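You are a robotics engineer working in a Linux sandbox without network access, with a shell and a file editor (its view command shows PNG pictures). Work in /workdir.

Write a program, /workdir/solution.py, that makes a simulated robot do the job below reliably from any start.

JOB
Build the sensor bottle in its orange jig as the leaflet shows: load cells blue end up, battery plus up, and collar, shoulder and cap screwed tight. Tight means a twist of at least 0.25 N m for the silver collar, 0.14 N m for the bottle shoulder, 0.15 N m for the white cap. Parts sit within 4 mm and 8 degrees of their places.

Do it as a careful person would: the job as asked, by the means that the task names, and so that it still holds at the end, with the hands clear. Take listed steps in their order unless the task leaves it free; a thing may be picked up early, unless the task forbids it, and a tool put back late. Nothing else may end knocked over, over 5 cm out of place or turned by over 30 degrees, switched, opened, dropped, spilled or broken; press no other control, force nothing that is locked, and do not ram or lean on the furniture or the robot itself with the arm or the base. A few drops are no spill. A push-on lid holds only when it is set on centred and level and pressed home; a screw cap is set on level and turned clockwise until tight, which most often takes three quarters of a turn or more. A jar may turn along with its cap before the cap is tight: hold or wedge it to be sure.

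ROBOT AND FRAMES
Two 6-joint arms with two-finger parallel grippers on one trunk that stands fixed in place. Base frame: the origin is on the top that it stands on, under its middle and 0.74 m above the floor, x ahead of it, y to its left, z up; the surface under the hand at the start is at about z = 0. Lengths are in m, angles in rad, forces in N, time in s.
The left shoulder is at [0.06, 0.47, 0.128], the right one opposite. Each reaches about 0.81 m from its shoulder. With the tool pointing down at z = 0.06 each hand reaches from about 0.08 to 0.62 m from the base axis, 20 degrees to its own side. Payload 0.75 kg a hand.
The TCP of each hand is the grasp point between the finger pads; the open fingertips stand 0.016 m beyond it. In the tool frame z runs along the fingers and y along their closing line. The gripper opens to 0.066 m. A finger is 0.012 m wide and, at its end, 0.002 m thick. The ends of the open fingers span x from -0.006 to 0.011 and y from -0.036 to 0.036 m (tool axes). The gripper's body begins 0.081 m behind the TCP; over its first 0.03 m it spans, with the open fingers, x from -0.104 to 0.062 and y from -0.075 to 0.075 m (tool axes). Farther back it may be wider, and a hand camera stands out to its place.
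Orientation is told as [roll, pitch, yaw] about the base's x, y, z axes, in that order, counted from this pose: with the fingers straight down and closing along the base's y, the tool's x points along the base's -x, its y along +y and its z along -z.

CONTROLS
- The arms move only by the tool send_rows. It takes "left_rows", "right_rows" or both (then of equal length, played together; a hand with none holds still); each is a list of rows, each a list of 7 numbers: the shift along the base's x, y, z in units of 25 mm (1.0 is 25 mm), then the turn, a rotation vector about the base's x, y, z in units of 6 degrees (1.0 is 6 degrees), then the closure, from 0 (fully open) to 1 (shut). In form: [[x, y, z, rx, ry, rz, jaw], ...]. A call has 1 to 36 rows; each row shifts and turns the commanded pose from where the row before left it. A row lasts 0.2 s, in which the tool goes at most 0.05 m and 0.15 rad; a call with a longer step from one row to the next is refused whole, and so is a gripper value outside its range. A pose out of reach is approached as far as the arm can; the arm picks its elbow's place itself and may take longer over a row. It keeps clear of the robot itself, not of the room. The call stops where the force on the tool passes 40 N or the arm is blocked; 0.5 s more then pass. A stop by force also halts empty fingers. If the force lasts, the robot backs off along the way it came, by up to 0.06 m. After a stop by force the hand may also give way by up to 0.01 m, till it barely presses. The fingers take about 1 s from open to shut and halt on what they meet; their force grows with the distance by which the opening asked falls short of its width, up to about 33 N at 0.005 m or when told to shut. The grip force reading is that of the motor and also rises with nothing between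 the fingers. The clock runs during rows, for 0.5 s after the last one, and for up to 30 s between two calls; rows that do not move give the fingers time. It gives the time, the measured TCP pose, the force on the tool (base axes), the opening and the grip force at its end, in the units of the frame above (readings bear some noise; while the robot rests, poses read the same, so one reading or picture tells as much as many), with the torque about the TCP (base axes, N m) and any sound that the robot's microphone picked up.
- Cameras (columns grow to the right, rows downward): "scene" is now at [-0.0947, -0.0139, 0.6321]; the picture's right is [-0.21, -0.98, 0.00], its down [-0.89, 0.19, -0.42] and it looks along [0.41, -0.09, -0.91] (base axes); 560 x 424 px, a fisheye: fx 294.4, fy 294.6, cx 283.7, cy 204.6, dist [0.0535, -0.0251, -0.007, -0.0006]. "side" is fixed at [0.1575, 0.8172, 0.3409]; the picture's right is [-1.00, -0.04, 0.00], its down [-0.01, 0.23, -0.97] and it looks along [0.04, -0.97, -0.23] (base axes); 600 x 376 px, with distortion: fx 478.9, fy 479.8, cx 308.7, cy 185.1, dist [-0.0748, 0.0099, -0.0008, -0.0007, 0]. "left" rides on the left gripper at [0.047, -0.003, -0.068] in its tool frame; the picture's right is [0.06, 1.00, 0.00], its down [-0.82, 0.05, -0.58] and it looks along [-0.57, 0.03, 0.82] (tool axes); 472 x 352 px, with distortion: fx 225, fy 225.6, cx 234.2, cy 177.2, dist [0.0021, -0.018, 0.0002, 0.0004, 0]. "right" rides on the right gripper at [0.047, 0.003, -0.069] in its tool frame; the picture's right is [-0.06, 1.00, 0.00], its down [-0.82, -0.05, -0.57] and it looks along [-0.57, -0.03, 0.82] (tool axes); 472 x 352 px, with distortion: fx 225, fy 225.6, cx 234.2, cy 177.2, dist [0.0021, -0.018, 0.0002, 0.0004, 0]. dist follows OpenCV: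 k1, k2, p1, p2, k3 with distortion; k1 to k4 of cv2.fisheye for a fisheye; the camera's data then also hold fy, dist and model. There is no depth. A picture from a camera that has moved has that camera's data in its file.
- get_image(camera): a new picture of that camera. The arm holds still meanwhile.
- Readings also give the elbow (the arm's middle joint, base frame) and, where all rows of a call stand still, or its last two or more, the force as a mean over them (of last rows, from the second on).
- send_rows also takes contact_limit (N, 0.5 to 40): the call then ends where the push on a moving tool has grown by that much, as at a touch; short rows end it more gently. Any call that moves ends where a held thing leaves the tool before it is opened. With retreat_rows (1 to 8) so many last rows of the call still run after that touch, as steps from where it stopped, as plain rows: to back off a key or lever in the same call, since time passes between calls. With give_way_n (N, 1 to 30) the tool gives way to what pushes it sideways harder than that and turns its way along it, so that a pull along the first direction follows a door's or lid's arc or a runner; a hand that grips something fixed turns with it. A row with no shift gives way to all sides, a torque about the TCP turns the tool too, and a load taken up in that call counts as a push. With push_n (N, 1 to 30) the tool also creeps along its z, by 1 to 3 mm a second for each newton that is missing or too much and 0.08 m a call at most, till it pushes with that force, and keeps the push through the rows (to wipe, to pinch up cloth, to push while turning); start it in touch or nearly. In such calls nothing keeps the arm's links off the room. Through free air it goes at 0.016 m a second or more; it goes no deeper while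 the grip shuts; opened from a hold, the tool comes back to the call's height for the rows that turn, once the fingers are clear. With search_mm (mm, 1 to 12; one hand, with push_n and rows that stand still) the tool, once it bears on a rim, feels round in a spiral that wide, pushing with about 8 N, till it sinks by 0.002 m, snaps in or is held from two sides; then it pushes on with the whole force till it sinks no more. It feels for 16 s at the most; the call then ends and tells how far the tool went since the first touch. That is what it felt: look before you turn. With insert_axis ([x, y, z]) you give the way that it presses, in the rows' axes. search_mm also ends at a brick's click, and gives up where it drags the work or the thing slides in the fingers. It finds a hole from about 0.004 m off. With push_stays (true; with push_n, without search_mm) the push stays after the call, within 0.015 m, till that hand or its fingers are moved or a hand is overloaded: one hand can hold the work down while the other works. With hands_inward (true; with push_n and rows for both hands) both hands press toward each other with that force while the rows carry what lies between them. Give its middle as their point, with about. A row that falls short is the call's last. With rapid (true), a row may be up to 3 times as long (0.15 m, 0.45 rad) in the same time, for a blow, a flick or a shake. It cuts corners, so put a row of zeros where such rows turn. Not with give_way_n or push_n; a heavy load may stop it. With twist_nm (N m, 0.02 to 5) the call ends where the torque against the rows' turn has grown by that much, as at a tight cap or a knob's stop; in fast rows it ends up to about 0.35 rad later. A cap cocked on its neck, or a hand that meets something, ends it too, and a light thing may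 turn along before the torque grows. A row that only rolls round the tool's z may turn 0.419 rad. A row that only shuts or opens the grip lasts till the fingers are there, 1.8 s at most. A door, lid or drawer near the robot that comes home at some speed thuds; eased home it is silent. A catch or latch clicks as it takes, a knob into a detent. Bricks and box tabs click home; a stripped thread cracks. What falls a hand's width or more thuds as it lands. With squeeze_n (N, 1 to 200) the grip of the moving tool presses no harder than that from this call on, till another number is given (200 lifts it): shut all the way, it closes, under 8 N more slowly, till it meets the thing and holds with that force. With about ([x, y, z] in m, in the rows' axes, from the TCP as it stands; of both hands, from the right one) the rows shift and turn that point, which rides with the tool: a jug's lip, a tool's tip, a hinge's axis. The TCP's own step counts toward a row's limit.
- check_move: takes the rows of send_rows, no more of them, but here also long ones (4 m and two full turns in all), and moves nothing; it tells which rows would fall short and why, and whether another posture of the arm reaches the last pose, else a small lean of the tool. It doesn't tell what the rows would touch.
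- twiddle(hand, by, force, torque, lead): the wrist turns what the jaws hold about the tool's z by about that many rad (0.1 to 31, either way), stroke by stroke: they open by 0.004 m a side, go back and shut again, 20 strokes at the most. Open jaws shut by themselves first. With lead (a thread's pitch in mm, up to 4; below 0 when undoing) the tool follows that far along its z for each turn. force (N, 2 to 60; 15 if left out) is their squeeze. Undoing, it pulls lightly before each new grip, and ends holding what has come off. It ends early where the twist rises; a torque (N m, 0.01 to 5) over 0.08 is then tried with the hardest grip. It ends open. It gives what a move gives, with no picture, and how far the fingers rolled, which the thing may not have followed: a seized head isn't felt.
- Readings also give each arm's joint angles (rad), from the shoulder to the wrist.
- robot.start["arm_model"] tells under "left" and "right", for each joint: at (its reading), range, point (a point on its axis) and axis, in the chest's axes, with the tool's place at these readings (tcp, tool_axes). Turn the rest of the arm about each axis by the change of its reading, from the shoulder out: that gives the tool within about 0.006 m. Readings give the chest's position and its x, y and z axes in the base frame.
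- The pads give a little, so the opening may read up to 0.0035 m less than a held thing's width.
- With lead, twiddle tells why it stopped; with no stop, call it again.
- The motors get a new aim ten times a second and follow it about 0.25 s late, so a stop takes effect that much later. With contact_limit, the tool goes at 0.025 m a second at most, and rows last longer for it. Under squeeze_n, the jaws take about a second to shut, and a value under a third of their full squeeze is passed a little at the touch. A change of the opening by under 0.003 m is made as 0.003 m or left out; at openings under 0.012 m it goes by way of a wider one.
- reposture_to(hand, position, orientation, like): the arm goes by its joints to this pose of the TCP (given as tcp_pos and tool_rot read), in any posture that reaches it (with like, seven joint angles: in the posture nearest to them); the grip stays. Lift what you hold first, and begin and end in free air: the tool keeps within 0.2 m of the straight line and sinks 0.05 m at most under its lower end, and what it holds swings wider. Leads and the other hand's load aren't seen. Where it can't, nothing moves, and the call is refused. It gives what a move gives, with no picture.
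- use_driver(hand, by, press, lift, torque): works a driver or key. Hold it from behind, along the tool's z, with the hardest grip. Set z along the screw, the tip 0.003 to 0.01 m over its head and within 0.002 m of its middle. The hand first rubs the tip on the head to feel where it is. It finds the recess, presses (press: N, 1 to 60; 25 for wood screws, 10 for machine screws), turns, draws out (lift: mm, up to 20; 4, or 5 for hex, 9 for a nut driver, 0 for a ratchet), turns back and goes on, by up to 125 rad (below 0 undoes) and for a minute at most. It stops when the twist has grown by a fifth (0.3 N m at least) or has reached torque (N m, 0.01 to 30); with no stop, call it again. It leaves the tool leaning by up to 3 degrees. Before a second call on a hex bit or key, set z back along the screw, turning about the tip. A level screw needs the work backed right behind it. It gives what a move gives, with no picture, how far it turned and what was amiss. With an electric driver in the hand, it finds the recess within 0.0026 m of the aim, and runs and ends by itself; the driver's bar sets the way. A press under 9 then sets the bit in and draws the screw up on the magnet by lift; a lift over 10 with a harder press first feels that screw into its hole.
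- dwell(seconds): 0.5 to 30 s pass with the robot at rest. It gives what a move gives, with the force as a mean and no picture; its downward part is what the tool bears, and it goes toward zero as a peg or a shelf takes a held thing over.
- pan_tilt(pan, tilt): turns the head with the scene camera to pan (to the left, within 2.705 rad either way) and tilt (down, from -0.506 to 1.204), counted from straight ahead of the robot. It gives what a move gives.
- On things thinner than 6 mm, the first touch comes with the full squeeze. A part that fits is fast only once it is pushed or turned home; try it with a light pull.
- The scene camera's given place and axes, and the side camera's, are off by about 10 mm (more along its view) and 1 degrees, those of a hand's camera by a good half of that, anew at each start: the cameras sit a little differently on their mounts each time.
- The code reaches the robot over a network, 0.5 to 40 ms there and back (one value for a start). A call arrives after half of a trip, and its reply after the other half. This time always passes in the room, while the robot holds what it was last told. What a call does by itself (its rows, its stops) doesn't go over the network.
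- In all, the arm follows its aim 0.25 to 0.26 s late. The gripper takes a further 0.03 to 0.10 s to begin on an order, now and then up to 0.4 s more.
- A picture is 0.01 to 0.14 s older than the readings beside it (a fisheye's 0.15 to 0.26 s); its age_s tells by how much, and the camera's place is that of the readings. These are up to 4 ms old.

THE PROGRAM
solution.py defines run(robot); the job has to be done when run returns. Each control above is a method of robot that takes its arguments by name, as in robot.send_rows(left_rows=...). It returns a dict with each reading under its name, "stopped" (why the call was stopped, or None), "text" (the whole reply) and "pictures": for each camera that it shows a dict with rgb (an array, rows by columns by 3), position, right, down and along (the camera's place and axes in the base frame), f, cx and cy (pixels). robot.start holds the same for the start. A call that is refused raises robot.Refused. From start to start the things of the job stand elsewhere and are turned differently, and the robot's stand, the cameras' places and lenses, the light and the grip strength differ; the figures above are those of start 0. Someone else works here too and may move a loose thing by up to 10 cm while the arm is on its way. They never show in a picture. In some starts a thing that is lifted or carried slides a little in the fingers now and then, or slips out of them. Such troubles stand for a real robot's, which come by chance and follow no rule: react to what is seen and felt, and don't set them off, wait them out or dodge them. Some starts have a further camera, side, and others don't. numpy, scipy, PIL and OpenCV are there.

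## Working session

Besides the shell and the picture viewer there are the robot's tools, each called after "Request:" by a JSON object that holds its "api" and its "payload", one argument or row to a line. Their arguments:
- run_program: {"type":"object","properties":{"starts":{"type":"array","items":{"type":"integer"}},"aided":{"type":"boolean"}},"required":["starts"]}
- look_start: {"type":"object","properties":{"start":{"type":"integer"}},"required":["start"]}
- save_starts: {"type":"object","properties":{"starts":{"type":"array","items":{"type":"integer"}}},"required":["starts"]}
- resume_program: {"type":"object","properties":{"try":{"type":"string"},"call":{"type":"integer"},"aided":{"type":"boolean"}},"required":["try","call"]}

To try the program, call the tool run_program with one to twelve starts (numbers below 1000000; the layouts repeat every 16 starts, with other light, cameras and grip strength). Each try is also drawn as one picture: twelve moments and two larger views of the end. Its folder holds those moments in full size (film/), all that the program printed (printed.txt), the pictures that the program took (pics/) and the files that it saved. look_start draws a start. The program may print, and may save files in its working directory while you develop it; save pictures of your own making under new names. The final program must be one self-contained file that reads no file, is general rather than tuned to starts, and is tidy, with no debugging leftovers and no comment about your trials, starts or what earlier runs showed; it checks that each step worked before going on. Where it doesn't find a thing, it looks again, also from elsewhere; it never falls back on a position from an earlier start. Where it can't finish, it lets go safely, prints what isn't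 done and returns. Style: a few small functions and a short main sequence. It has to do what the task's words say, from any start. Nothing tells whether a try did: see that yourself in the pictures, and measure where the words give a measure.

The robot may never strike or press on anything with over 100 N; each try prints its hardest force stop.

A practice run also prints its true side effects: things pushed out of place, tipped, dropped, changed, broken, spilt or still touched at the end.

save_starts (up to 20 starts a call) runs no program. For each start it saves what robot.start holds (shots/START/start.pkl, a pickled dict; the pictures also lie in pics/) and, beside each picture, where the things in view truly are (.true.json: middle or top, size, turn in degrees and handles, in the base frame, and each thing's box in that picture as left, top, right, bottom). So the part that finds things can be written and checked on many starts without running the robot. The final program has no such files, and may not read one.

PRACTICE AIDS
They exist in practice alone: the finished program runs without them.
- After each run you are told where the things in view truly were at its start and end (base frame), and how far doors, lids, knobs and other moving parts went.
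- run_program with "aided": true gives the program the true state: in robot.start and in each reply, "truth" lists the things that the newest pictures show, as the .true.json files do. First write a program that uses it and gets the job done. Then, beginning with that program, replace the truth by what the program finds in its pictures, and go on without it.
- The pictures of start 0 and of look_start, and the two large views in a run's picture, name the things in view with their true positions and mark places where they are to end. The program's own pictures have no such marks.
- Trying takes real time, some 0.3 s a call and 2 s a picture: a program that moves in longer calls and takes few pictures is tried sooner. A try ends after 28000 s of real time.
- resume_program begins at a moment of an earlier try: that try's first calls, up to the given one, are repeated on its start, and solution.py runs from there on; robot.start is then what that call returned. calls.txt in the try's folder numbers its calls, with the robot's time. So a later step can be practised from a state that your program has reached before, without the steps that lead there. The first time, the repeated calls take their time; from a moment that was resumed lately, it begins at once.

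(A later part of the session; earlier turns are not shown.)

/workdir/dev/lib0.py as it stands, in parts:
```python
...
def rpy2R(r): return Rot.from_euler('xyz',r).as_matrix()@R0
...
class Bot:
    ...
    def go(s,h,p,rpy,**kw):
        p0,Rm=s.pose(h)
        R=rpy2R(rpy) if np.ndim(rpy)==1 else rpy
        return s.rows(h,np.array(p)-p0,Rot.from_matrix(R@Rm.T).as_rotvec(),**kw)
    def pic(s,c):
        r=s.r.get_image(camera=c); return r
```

Request:
{"api": "run_program", "payload": {
  "starts": [0]
}}

```text
start 0: the program ran to its end; ended at 20 s after 25 calls; force stops 0; side effects: none; picture: runs/003_start0/film.png
truly, at the start (base frame, m): load cell middle [0.225, 0.277, 0.038], turned 0.0 degrees; black grip pad middle [0.281, 0.277, 0.051], turned 180.0 degrees; load cell middle [0.225, 0.222, 0.038], turned 0.0 degrees; black grip pad middle [0.281, 0.222, 0.051], turned 180.0 degrees; load cell middle [0.225, 0.167, 0.038], turned 0.0 degrees; black grip pad middle [0.281, 0.167, 0.051], turned 180.0 degrees; load cell middle [0.225, 0.112, 0.038], turned 0.0 degrees; black grip pad middle [0.281, 0.112, 0.051], turned 180.0 degrees; brass weight middle [0.32, -0.125, 0.062], turned -90.0 degrees; purple sensor board middle [0.304, -0.31, 0.007], turned -175.0 degrees; yellow battery middle [0.205, -0.256, 0.011], turned 74.0 degrees; teal light ring middle [0.118, -0.112, 0.005], turned 55.0 degrees; silver collar middle [0.147, 0.007, 0.015], turned 7.0 degrees; bottle shoulder middle [0.362, -0.014, 0.025], turned 66.0 degrees; white cap middle [0.192, -0.125, 0.009], turned -129.0 degrees; bottle frame middle [0.255, -0.02, 0.066], turned -90.0 degrees
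truly, at the end (base frame, m): load cell middle [0.225, 0.277, 0.038], turned 0.0 degrees; black grip pad middle [0.281, 0.277, 0.051], turned 180.0 degrees; load cell middle [0.225, 0.222, 0.038], turned 0.0 degrees; black grip pad middle [0.281, 0.222, 0.051], turned 180.0 degrees; load cell middle [0.225, 0.167, 0.038], turned 0.0 degrees; black grip pad middle [0.281, 0.167, 0.051], turned 180.0 degrees; load cell middle [0.225, 0.112, 0.038], turned 0.0 degrees; black grip pad middle [0.281, 0.112, 0.051], turned 180.0 degrees; brass weight middle [0.32, -0.125, 0.062], turned -90.0 degrees; purple sensor board middle [0.304, -0.31, 0.007], turned -175.0 degrees; yellow battery middle [0.205, -0.256, 0.011], turned 74.0 degrees; teal light ring middle [0.118, -0.112, 0.005], turned 55.0 degrees; silver collar middle [0.147, 0.007, 0.015], turned 7.0 degrees; bottle shoulder middle [0.362, -0.014, 0.025], turned 66.0 degrees; white cap middle [0.192, -0.125, 0.009], turned -129.0 degrees; bottle leaflet middle [0.543, -0.017, 0.133], turned -97.0 degrees
truly, parts that move: oscilloscope scale knob turns from 0 (shut) to 270 (open) degrees: 0 at the start, 0 to 0 on the way, 0 at the end
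, 'left_tcp_pos', 'left_tool_rot', 'left_force', 'left_wrist_torque', 'left_gripper_width', 'left_finger_force', 'left_joint angles', 'left_elbow', 'right_tcp_pos', 'right_tool_rot', 'right_force', 'right_wrist_torque', 'right_gripper_width', 'right_finger_force', 'right_joint angles', 'right_elbow', "left joints allow a turn about the tool's z of", 'chest position', 'chest axes', 'head pan, tilt', 'pictures']) dict_keys([])
clock: 4.9
left_tcp_pos: [0.2506, 0.3999, 0.3054]
left_tool_rot: [-0.009, -0.007, 0.001]
left_force: [2.4, -2.1, 3.8]
left_wrist_torque: [0.01, -0.09, 0.08]
left_gripper_width: 0.066
left_finger_force: 0.0
left_joint angles: [0.347, -0.483, 0.0, 1.772, 0.007, 1.847, 0.351]
left_elbow: [-0.0221, 0.5001, 0.4209]
right_tcp_pos: [0.2514, -0.3479, 0.3077]
right_tool_rot: [0.009, -0.002, -0.005]
right_force: [3.3, 1.9, 3.4]
right_wrist_torque: [0.0, -0.12, -0.07]
right_gripper_width: 0.066
right_finger_force: 0.1
right_joint angles: [0.562, -0.405, 0.0, 1.703, 0.007, 1.836, 0.567]
right_elbow: [0.0061, -0.5041, 0.4271]
right joints allow a turn about the tool's z of: [2.443, -3.491]
chest position: [-0.0, -0.0001, 0.1279]
chest axes: [[1.0, 0.0, 0.0], [0.0, 1.0, 0.0], [0.0, 0.0, 1.0]]
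head pan, tilt: [-0.211, 1.138]
clock: 6.2
left_tcp_pos: [0.2505, 0.4, 0.3053]
left_tool_rot: [-0.009, -0.007, 0.003]
left_force: [2.7, -2.0, 2.9]
left_wrist_torque: [0.01, -0.06, 0.09]
left_gripper_width: 0.066
left_finger_force: 0.2
left_joint angles: [0.347, -0.485, 0.0, 1.772, 0.007, 1.847, 0.351]
left_elbow: [-0.0221, 0.5001, 0.4209]
right_tcp_pos: [0.2499, -0.349, 0.3077]
right_tool_rot: [0.011, -0.004, -0.004]
right_force: [4.2, 1.4, 3.8]
right_wrist_torque: [0.0, 0.13, 0.01]
right_gripper_width: 0.066
right_finger_force: 0.0
right_joint angles: [0.562, -0.412, 0.0, 1.71, 0.007, 1.834, 0.567]
right_elbow: [0.0039, -0.5051, 0.427]
chest position: [-0.0, -0.0001, 0.1279]
chest axes: [[1.0, 0.0, 0.0], [0.0, 1.0, 0.0], [0.0, 0.0, 1.0]]
head pan, tilt: [0.051, 0.801]
taken
dict_keys(['stopped', 'text', 'taken', 'pictures'])
[0.3241, 0.0106, 0.2749] [-0.011, -0.476, 0.01]
[0.3248, 0.0119, 0.2749] [-0.005, -0.48, 0.011]
[0.4627, -0.0744, 0.2664] [-0.001, -0.444, -0.009]
[0.4581, -0.0564, 0.2581] [-0.003, -0.438, 0.002]
[0.4407, -0.0207, 0.2301] [0.004, -0.447, 0.005]
[0.4204, -0.068, 0.1819] [-0.017, -0.442, 0.009]
[0.4033, 0.0336, 0.1638] [-0.001, -0.457, -0.007]
[0.3932, 0.0308, 0.1339] [-0.011, -0.448, 0.005]
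[0.3861, -0.0682, 0.145] [0.005, -0.449, -0.002]
```

```bash
cd /workdir; head -40 runs/003_start0/printed.txt | cut -c1-400; ls -R runs/003_start0 | head -80; cut -c1-300 runs/003_start0/calls.txt
```

```text
/workdir/runs/003_start0 ['.link', 'solution.py', 'printed.txt', 'pics'] True
clock: 2.2
left_tcp_pos: [0.2515, 0.3997, 0.3054]
left_tool_rot: [-0.009, -0.009, 0.003]
left_force: [3.2, -2.3, 4.7]
left_wrist_torque: [0.03, -0.08, 0.1]
left_gripper_width: 0.066
left_finger_force: 0.1
left_joint angles: [0.347, -0.482, 0.0, 1.77, 0.005, 1.843, 0.353]
left_elbow: [-0.0209, 0.4989, 0.4211]
right_tcp_pos: [0.3485, -0.0506, 0.2335]
right_tool_rot: [-0.017, 0.016, 0.007]
right_force: [1.5, 1.7, 1.1]
right_wrist_torque: [-0.11, 0.0, -0.03]
right_gripper_width: 0.066
right_finger_force: 0.1
right_joint angles: [0.967, 0.674, 0.0, 0.529, 0.003, 1.963, 0.96]
right_elbow: [0.193, -0.2768, 0.3249]
left joints allow a turn about the tool's z of: [3.316, -2.618]
chest position: [-0.0, -0.0001, 0.1279]
chest axes: [[1.0, 0.0, 0.0], [0.0, 1.0, 0.0], [0.0, 0.0, 1.0]]
head pan, tilt: [-0.211, 1.138]
dict_keys(['stopped', 'text', 'clock', 'left_tcp_pos', 'left_tool_rot', 'left_force', 'left_wrist_torque', 'left_gripper_width', 'left_finger_force', 'left_joint angles', 'left_elbow', 'right_tcp_pos', 'right_tool_rot', 'right_force', 'right_wrist_torque', 'right_gripper_width', 'right_finger_force', 'right_joint angles', 'right_elbow', "left joints allow a turn about the tool's z of", 'chest posi
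clock: 4.9
left_tcp_pos: [0.2506, 0.3999, 0.3054]
left_tool_rot: [-0.009, -0.007, 0.001]
left_force: [2.4, -2.1, 3.8]
left_wrist_torque: [0.01, -0.09, 0.08]
left_gripper_width: 0.066
left_finger_force: 0.0
left_joint angles: [0.347, -0.483, 0.0, 1.772, 0.007, 1.847, 0.351]
left_elbow: [-0.0221, 0.5001, 0.4209]
right_tcp_pos: [0.2514, -0.3479, 0.3077]
right_tool_rot: [0.009, -0.002, -0.005]
right_force: [3.3, 1.9, 3.4]
right_wrist_torque: [0.0, -0.12, -0.07]
right_gripper_width: 0.066
right_finger_force: 0.1
right_joint angles: [0.562, -0.405, 0.0, 1.703, 0.007, 1.836, 0.567]
right_elbow: [0.0061, -0.5041, 0.4271]
runs/003_start0:
calls.txt
film
film.png
pics
printed.txt
solution.py

runs/003_start0/film:
00_0s.png
01_0s.png
02_6s.png
03_6s.png
04_6s.png
05_6s.png
06_13s.png
07_13s.png
08_18s.png
09_18s.png
10_20s.png
11_20s.png

runs/003_start0/pics:
000_left.json
000_left.png
000_right.json
000_right.png
000_scene.json
000_scene.png
000_side.json
000_side.png
005_scene.json
005_scene.png
006_side.json
006_side.png
008_right.json
008_right.png
010_right.json
010_right.png
012_right.json
012_right.png
015_right.json
015_right.png
017_right.json
017_right.png
019_right.json
019_right.png
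021_right.json
021_right.png
023_right.json
023_right.png
026_right.json
026_right.png
028_right.json
028_right.png
1 2.2 s send_rows
2 4.9 s send_rows
3 6.2 s pan_tilt
4 6.2 s get_image
5 6.2 s get_image
6 9.4 s send_rows
7 9.5 s get_image
8 10.2 s send_rows
9 10.2 s get_image
10 11.0 s send_rows
11 11.0 s get_image
12 12.8 s send_rows
13 12.8 s get_image
14 13.6 s send_rows
15 13.7 s get_image
16 14.7 s send_rows
17 14.8 s get_image
18 16.0 s send_rows
19 16.1 s get_image
20 17.4 s send_rows
21 17.5 s get_image
22 18.3 s send_rows
23 18.4 s get_image
24 19.7 s send_rows
25 19.8 s get_image
```

View /workdir/runs/003_start0/film.png

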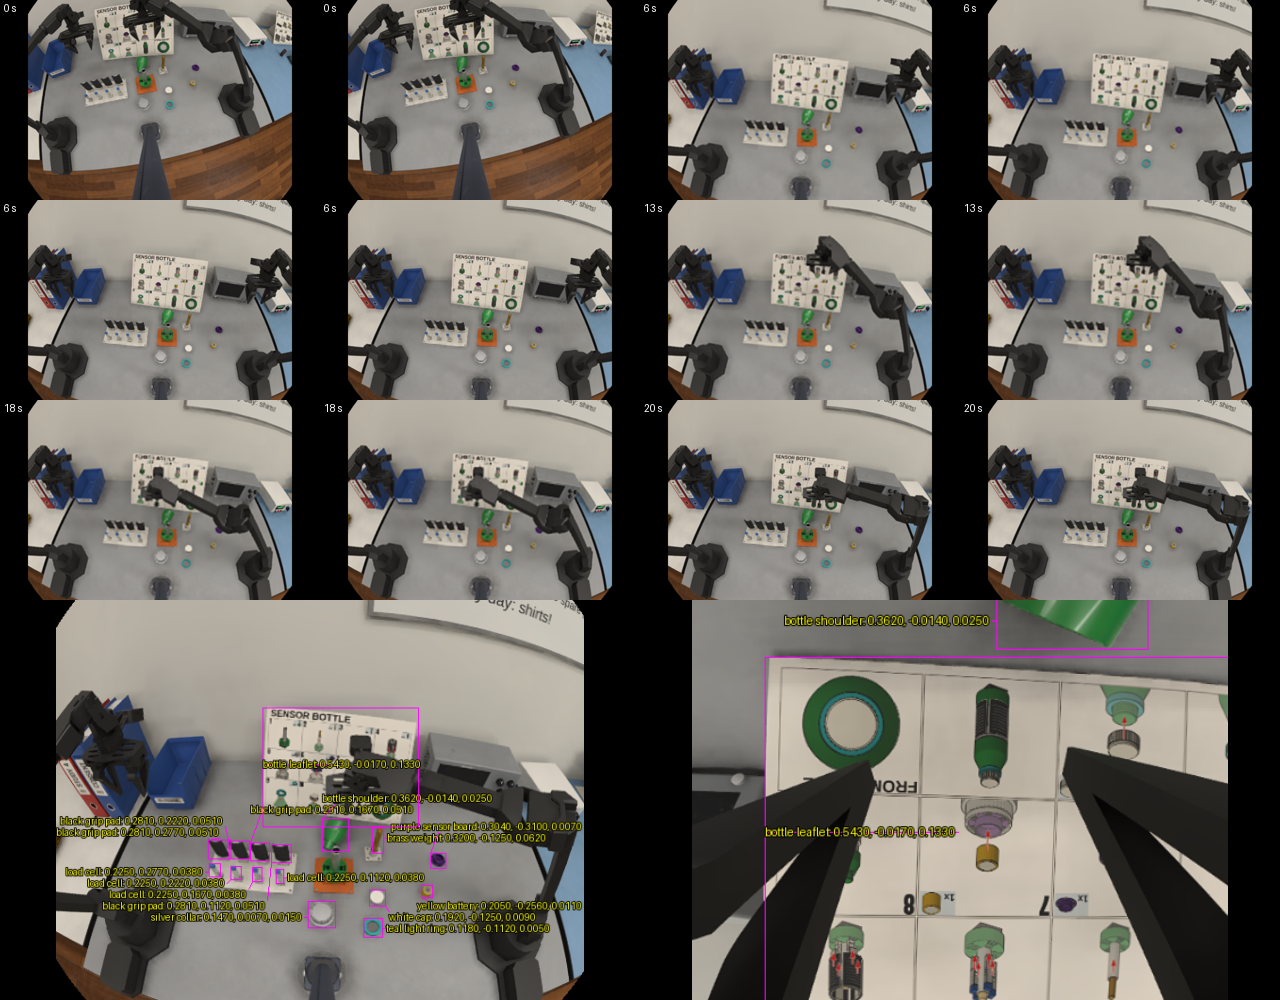

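```bash
cd /workdir; cat > dev/mont.py <<'E'
import sys,cv2,numpy as np
# usage: mont.py out cols scale rot files...
out,cols,sc,rot=sys.argv[1],int(sys.argv[2]),float(sys.argv[3]),int(sys.argv[4])
ims=[]
for f in sys.argv[5:]:
    im=cv2.imread(f)
    if rot: im=im[::-1,::-1].copy()
    im=cv2.resize(im,None,fx=sc,fy=sc,interpolation=cv2.INTER_CUBIC if sc>1 else cv2.INTER_AREA)
    cv2.putText(im,f.split('/')[-1][:-4],(4,14),0,0.45,(0,255,255),1)
    ims.append(im)
H=max(i.shape[0] for i in ims);W=max(i.shape[1] for i in ims)
rows=-(-len(ims)//cols)
M=np.zeros((rows*H,cols*W,3),np.uint8)
for k,i in enumerate(ims): M[k//cols*H:k//cols*H+i.shape[0],k%cols*W:k%cols*W+i.shape[1]]=i
cv2.imwrite(out,M)
E
P=runs/003_start0/pics; python3 dev/mont.py /tmp/m.png 2 2 1 $P/012_right.png $P/017_right.png $P/021_right.png $P/026_right.png
```

```text
(no output)
```

View /tmp/m.png

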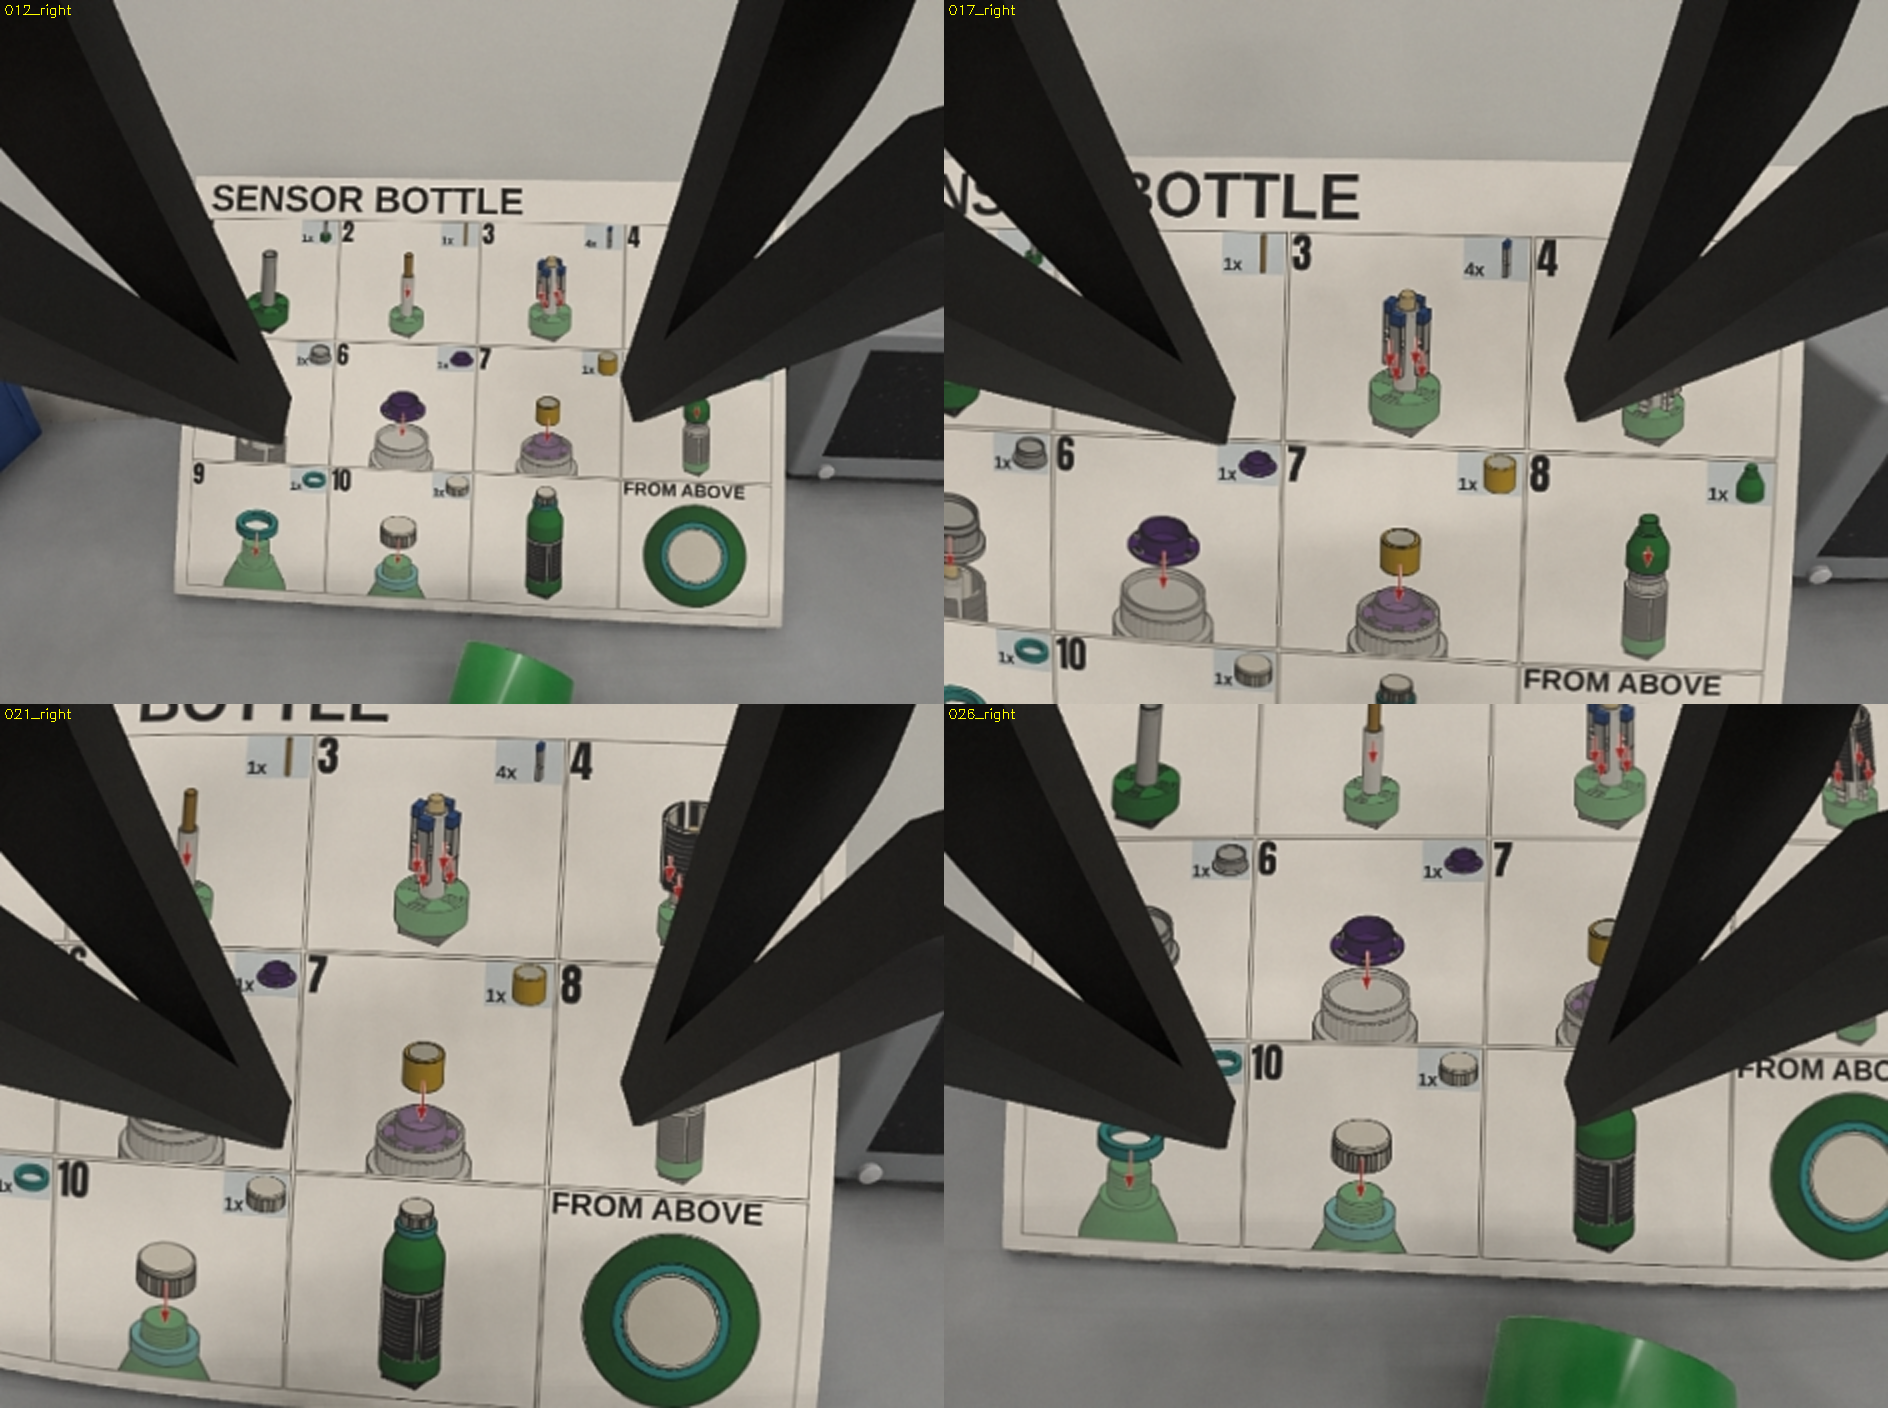

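```bash
cd /workdir; cat >> dev/lib0.py <<'E'
CAM={'left':(np.array([0.047,-0.003,-0.068]),np.array([-0.57,0.03,0.82])),'right':(np.array([0.047,0.003,-0.069]),np.array([-0.57,-0.03,0.82]))}
def look(b,h,target,dist,rpy,up=0.3,pic=True,**kw):
    """put target at distance dist along a ray 'up' rad above the image centre"""
    R=rpy2R(rpy); c,a=CAM[h]
    ang=np.arctan2(-a[0],a[2])-up
    d=np.array([-np.sin(ang),0,np.cos(ang)])
    p=np.array(target)-R@(c+d*dist)
    r=b.go(h,p,rpy,**kw)
    print('look',h,np.round(p,3),r[h+'_tcp_pos'],r[h+'_tool_rot'])
    if pic: return b.pic(h)
E
cat dev/lib0.py > solution.py; cat >> solution.py <<'E'
def run(robot):
    b=Bot(robot)
    b.go('left',[0.25,0.30,0.25],[0,0,0])
    b.go('right',[0.25,-0.1,0.25],[0,0,0])
    F=[0.255,-0.02,0.035]
    for yaw in (0,0.8,1.57,2.3):
        look(b,'right',F,0.19,[0,0,yaw],up=0.3)
    look(b,'right',F,0.19,[0,0,1.57],up=0.3,pic=False)
    look(b,'right',F,0.18,[0,0,1.2],up=0.55)
    look(b,'right',[0.255,-0.02,0.07],0.16,[0,-0.5,1.2],up=0.3)
    look(b,'right',[0.255,-0.02,0.06],0.15,[0,-0.8,1.4],up=0.3)
    b.rows('right',[0,-0.03,0.1],[0,0,0])
    look(b,'right',[0.32,-0.125,0.06],0.18,[0,-0.5,1.2],up=0.3)
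    look(b,'right',[0.32,-0.125,0.06],0.17,[0,0,1.2],up=0.3)
    b.go('right',[0.25,-0.25,0.2],[0,0,0])
    for T in ([0.304,-0.31,0.007],[0.205,-0.256,0.011],[0.192,-0.125,0.009],[0.118,-0.112,0.005]):
        look(b,'right',T,0.2,[0,0,1.2],up=0.3,pic=False)
        look(b,'right',T,0.115,[0,0,1.2],up=0.3)
        look(b,'right',T,0.11,[0,-0.6,1.2],up=0.25)
        b.rows('right',[0,0,0.07],[0,0,0])
    T=[0.147,0.007,0.015]
    look(b,'right',T,0.13,[0,0,1.5],up=0.3)
    look(b,'right',T,0.13,[0,-0.6,1.5],up=0.25)
    b.go('right',[0.15,-0.1,0.2],[0,0,1.2])
    b.go('right',[0.25,-0.3,0.25],[0,0,0])
    look(b,'left',[0.25,0.2,0.04],0.2,[0,0,0],up=0.3)
    look(b,'left',[0.281,0.222,0.08],0.12,[0,0,0],up=0.3)
    look(b,'left',[0.281,0.222,0.08],0.12,[0,0,0],up=0.55)
    look(b,'left',[0.281,0.222,0.08],0.13,[0,0,-1.57],up=0.3)
    look(b,'left',[0.255,0.277,0.04],0.17,[0,-0.7,-1.57],up=0.3)
    b.go('left',[0.25,0.25,0.2],[0,0,-1.57])
    b.go('left',[0.25,0.222,0.2],[0,0,-3.0+0.5])
    look(b,'left',[0.281,0.222,0.06],0.15,[0,0,-2.5],up=0.3)
    b.go('left',[0.15,0.222,0.2],[0,0,-1.])
    b.go('left',[0.15,0.222,0.2],[0,0,0])
    look(b,'left',[0.225,0.222,0.04],0.14,[0,-0.6,0],up=0.2)
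    b.go('left',[0.15,0.222,0.2],[0,0,0])
E
```

```text
(no output)
```

Request:
{"api": "run_program", "payload": {
  "starts": [0]
}}

```text
start 0: the program ran to its end; ended at 78 s after 72 calls; force stops 0; side effects: none; picture: runs/004_start0/film.png
truly, at the start (base frame, m): load cell middle [0.225, 0.277, 0.038], turned 0.0 degrees; black grip pad middle [0.281, 0.277, 0.051], turned 180.0 degrees; load cell middle [0.225, 0.222, 0.038], turned 0.0 degrees; black grip pad middle [0.281, 0.222, 0.051], turned 180.0 degrees; load cell middle [0.225, 0.167, 0.038], turned 0.0 degrees; black grip pad middle [0.281, 0.167, 0.051], turned 180.0 degrees; load cell middle [0.225, 0.112, 0.038], turned 0.0 degrees; black grip pad middle [0.281, 0.112, 0.051], turned 180.0 degrees; brass weight middle [0.32, -0.125, 0.062], turned -90.0 degrees; purple sensor board middle [0.304, -0.31, 0.007], turned -175.0 degrees; yellow battery middle [0.205, -0.256, 0.011], turned 74.0 degrees; teal light ring middle [0.118, -0.112, 0.005], turned 55.0 degrees; silver collar middle [0.147, 0.007, 0.015], turned 7.0 degrees; bottle shoulder middle [0.362, -0.014, 0.025], turned 66.0 degrees; white cap middle [0.192, -0.125, 0.009], turned -129.0 degrees; bottle frame middle [0.255, -0.02, 0.066], turned -90.0 degrees
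truly, at the end (base frame, m): load cell middle [0.225, 0.277, 0.038], turned 0.0 degrees; black grip pad middle [0.281, 0.277, 0.051], turned 180.0 degrees; load cell middle [0.225, 0.222, 0.038], turned 0.0 degrees; black grip pad middle [0.281, 0.222, 0.051], turned 180.0 degrees; load cell middle [0.225, 0.167, 0.038], turned 0.0 degrees; black grip pad middle [0.281, 0.167, 0.051], turned 180.0 degrees; load cell middle [0.225, 0.112, 0.038], turned 0.0 degrees; black grip pad middle [0.281, 0.112, 0.051], turned 180.0 degrees; brass weight middle [0.32, -0.125, 0.062], turned -90.0 degrees; purple sensor board middle [0.304, -0.31, 0.007], turned -175.0 degrees; yellow battery middle [0.205, -0.256, 0.011], turned 74.0 degrees; teal light ring middle [0.057, -0.079, 0.005], turned 54.0 degrees; silver collar middle [0.147, 0.007, 0.015], turned 7.0 degrees; bottle shoulder middle [0.362, -0.014, 0.025], turned 66.0 degrees; white cap middle [0.192, -0.125, 0.009], turned -129.0 degrees; bottle frame middle [0.255, -0.02, 0.066], turned -90.0 degrees
truly, parts that move: oscilloscope scale knob turns from 0 (shut) to 270 (open) degrees: 0 at the start, 0 to 0 on the way, 0 at the end
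.245 -0.023  0.147] [0.2423, -0.0307, 0.15] [0.002, -0.007, 0.0]
look right [ 0.25  -0.03   0.147] [0.2469, -0.0265, 0.1469] [0.016, 0.01, 0.792]
look right [ 0.258 -0.031  0.147] [0.258, -0.0303, 0.1463] [0.017, 0.002, 1.572]
look right [ 0.264 -0.026  0.147] [0.2644, -0.0263, 0.1469] [0.014, -0.009, 2.302]
look right [ 0.258 -0.031  0.147] [0.2633, -0.0284, 0.1402] [-0.007, 0.016, 1.574]
look right [0.271 0.013 0.146] [0.2701, 0.0095, 0.1511] [-0.016, -0.004, 1.197]
look right [ 0.243 -0.06   0.143] [0.2401, -0.0555, 0.1409] [0.004, -0.489, 1.201]
look right [ 0.249 -0.072  0.113] [0.2487, -0.0712, 0.1159] [0.009, -0.811, 1.394]
look right [ 0.303 -0.178  0.146] [0.3024, -0.176, 0.1607] [-0.021, -0.534, 1.217]
look right [ 0.321 -0.13   0.153] [0.3218, -0.1345, 0.1469] [0.007, 0.017, 1.189]
look right [ 0.302 -0.324  0.129] [0.3007, -0.3258, 0.134] [0.014, -0.005, 1.18]
look right [ 0.311 -0.3    0.048] [0.3109, -0.3013, 0.047] [0.0, -0.005, 1.206]
look right [ 0.302 -0.322  0.04 ] [0.302, -0.3203, 0.037] [0.009, -0.59, 1.199]
look right [ 0.203 -0.27   0.133] [0.2065, -0.2725, 0.1366] [-0.014, -0.002, 1.213]
look right [ 0.212 -0.246  0.052] [0.2152, -0.2429, 0.0561] [-0.01, -0.007, 1.202]
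look right [ 0.203 -0.268  0.044] [0.2011, -0.2665, 0.0422] [0.0, -0.586, 1.215]
look right [ 0.19  -0.139  0.131] [0.1938, -0.1412, 0.1326] [-0.014, -0.009, 1.201]
look right [ 0.199 -0.115  0.05 ] [0.2007, -0.1117, 0.0544] [-0.005, -0.009, 1.202]
look right [ 0.19  -0.137  0.042] [0.1885, -0.1377, 0.0367] [0.004, -0.581, 1.196]
look right [ 0.116 -0.126  0.127] [0.121, -0.1259, 0.1331] [-0.005, -0.017, 1.194]
look right [ 0.125 -0.102  0.046] [0.1248, -0.0987, 0.0498] [0.0, -0.007, 1.197]
look right [ 0.116 -0.124  0.038] [0.1178, -0.1242, 0.0339] [0.0, -0.586, 1.194]
look right [0.151 0.014 0.07 ] [0.1469, 0.0154, 0.0722] [0.009, -0.014, 1.492]
look right [ 0.148 -0.022  0.059] [0.1475, -0.0189, 0.0552] [0.004, -0.581, 1.506]
look left [0.236 0.203 0.163] [0.2369, 0.2046, 0.1654] [-0.007, -0.007, -0.002]
look left [0.292 0.225 0.126] [0.2902, 0.2234, 0.1274] [-0.002, -0.005, 0.003]
look left [0.321 0.225 0.132] [0.3179, 0.2272, 0.1262] [0.01, 0.007, -0.002]
look left [0.284 0.214 0.136] [0.29, 0.2131, 0.1351] [-0.026, 0.005, -1.558]
look left [0.258 0.341 0.109] [0.2564, 0.3399, 0.1139] [0.005, -0.698, -1.574]
look left [0.282 0.219 0.135] [0.2801, 0.2148, 0.1404] [0.007, -0.007, -2.51]
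look left [0.184 0.225 0.085] [0.1829, 0.2251, 0.0901] [-0.012, -0.599, 0.007]
```

```bash
cd /workdir; P=runs/004_start0/pics; F=($(ls $P/*.png | grep -v 000_)); echo ${#F[@]}; python3 dev/mont.py /tmp/m.png 3 1.4 1 ${F[@]:0:9}; python3 dev/mont.py /tmp/m2.png 3 1.4 1 ${F[@]:9:10};  python3 dev/mont.py /tmp/m3.png 3 1.4 1 ${F[@]:19:9}
```

```text
26
```

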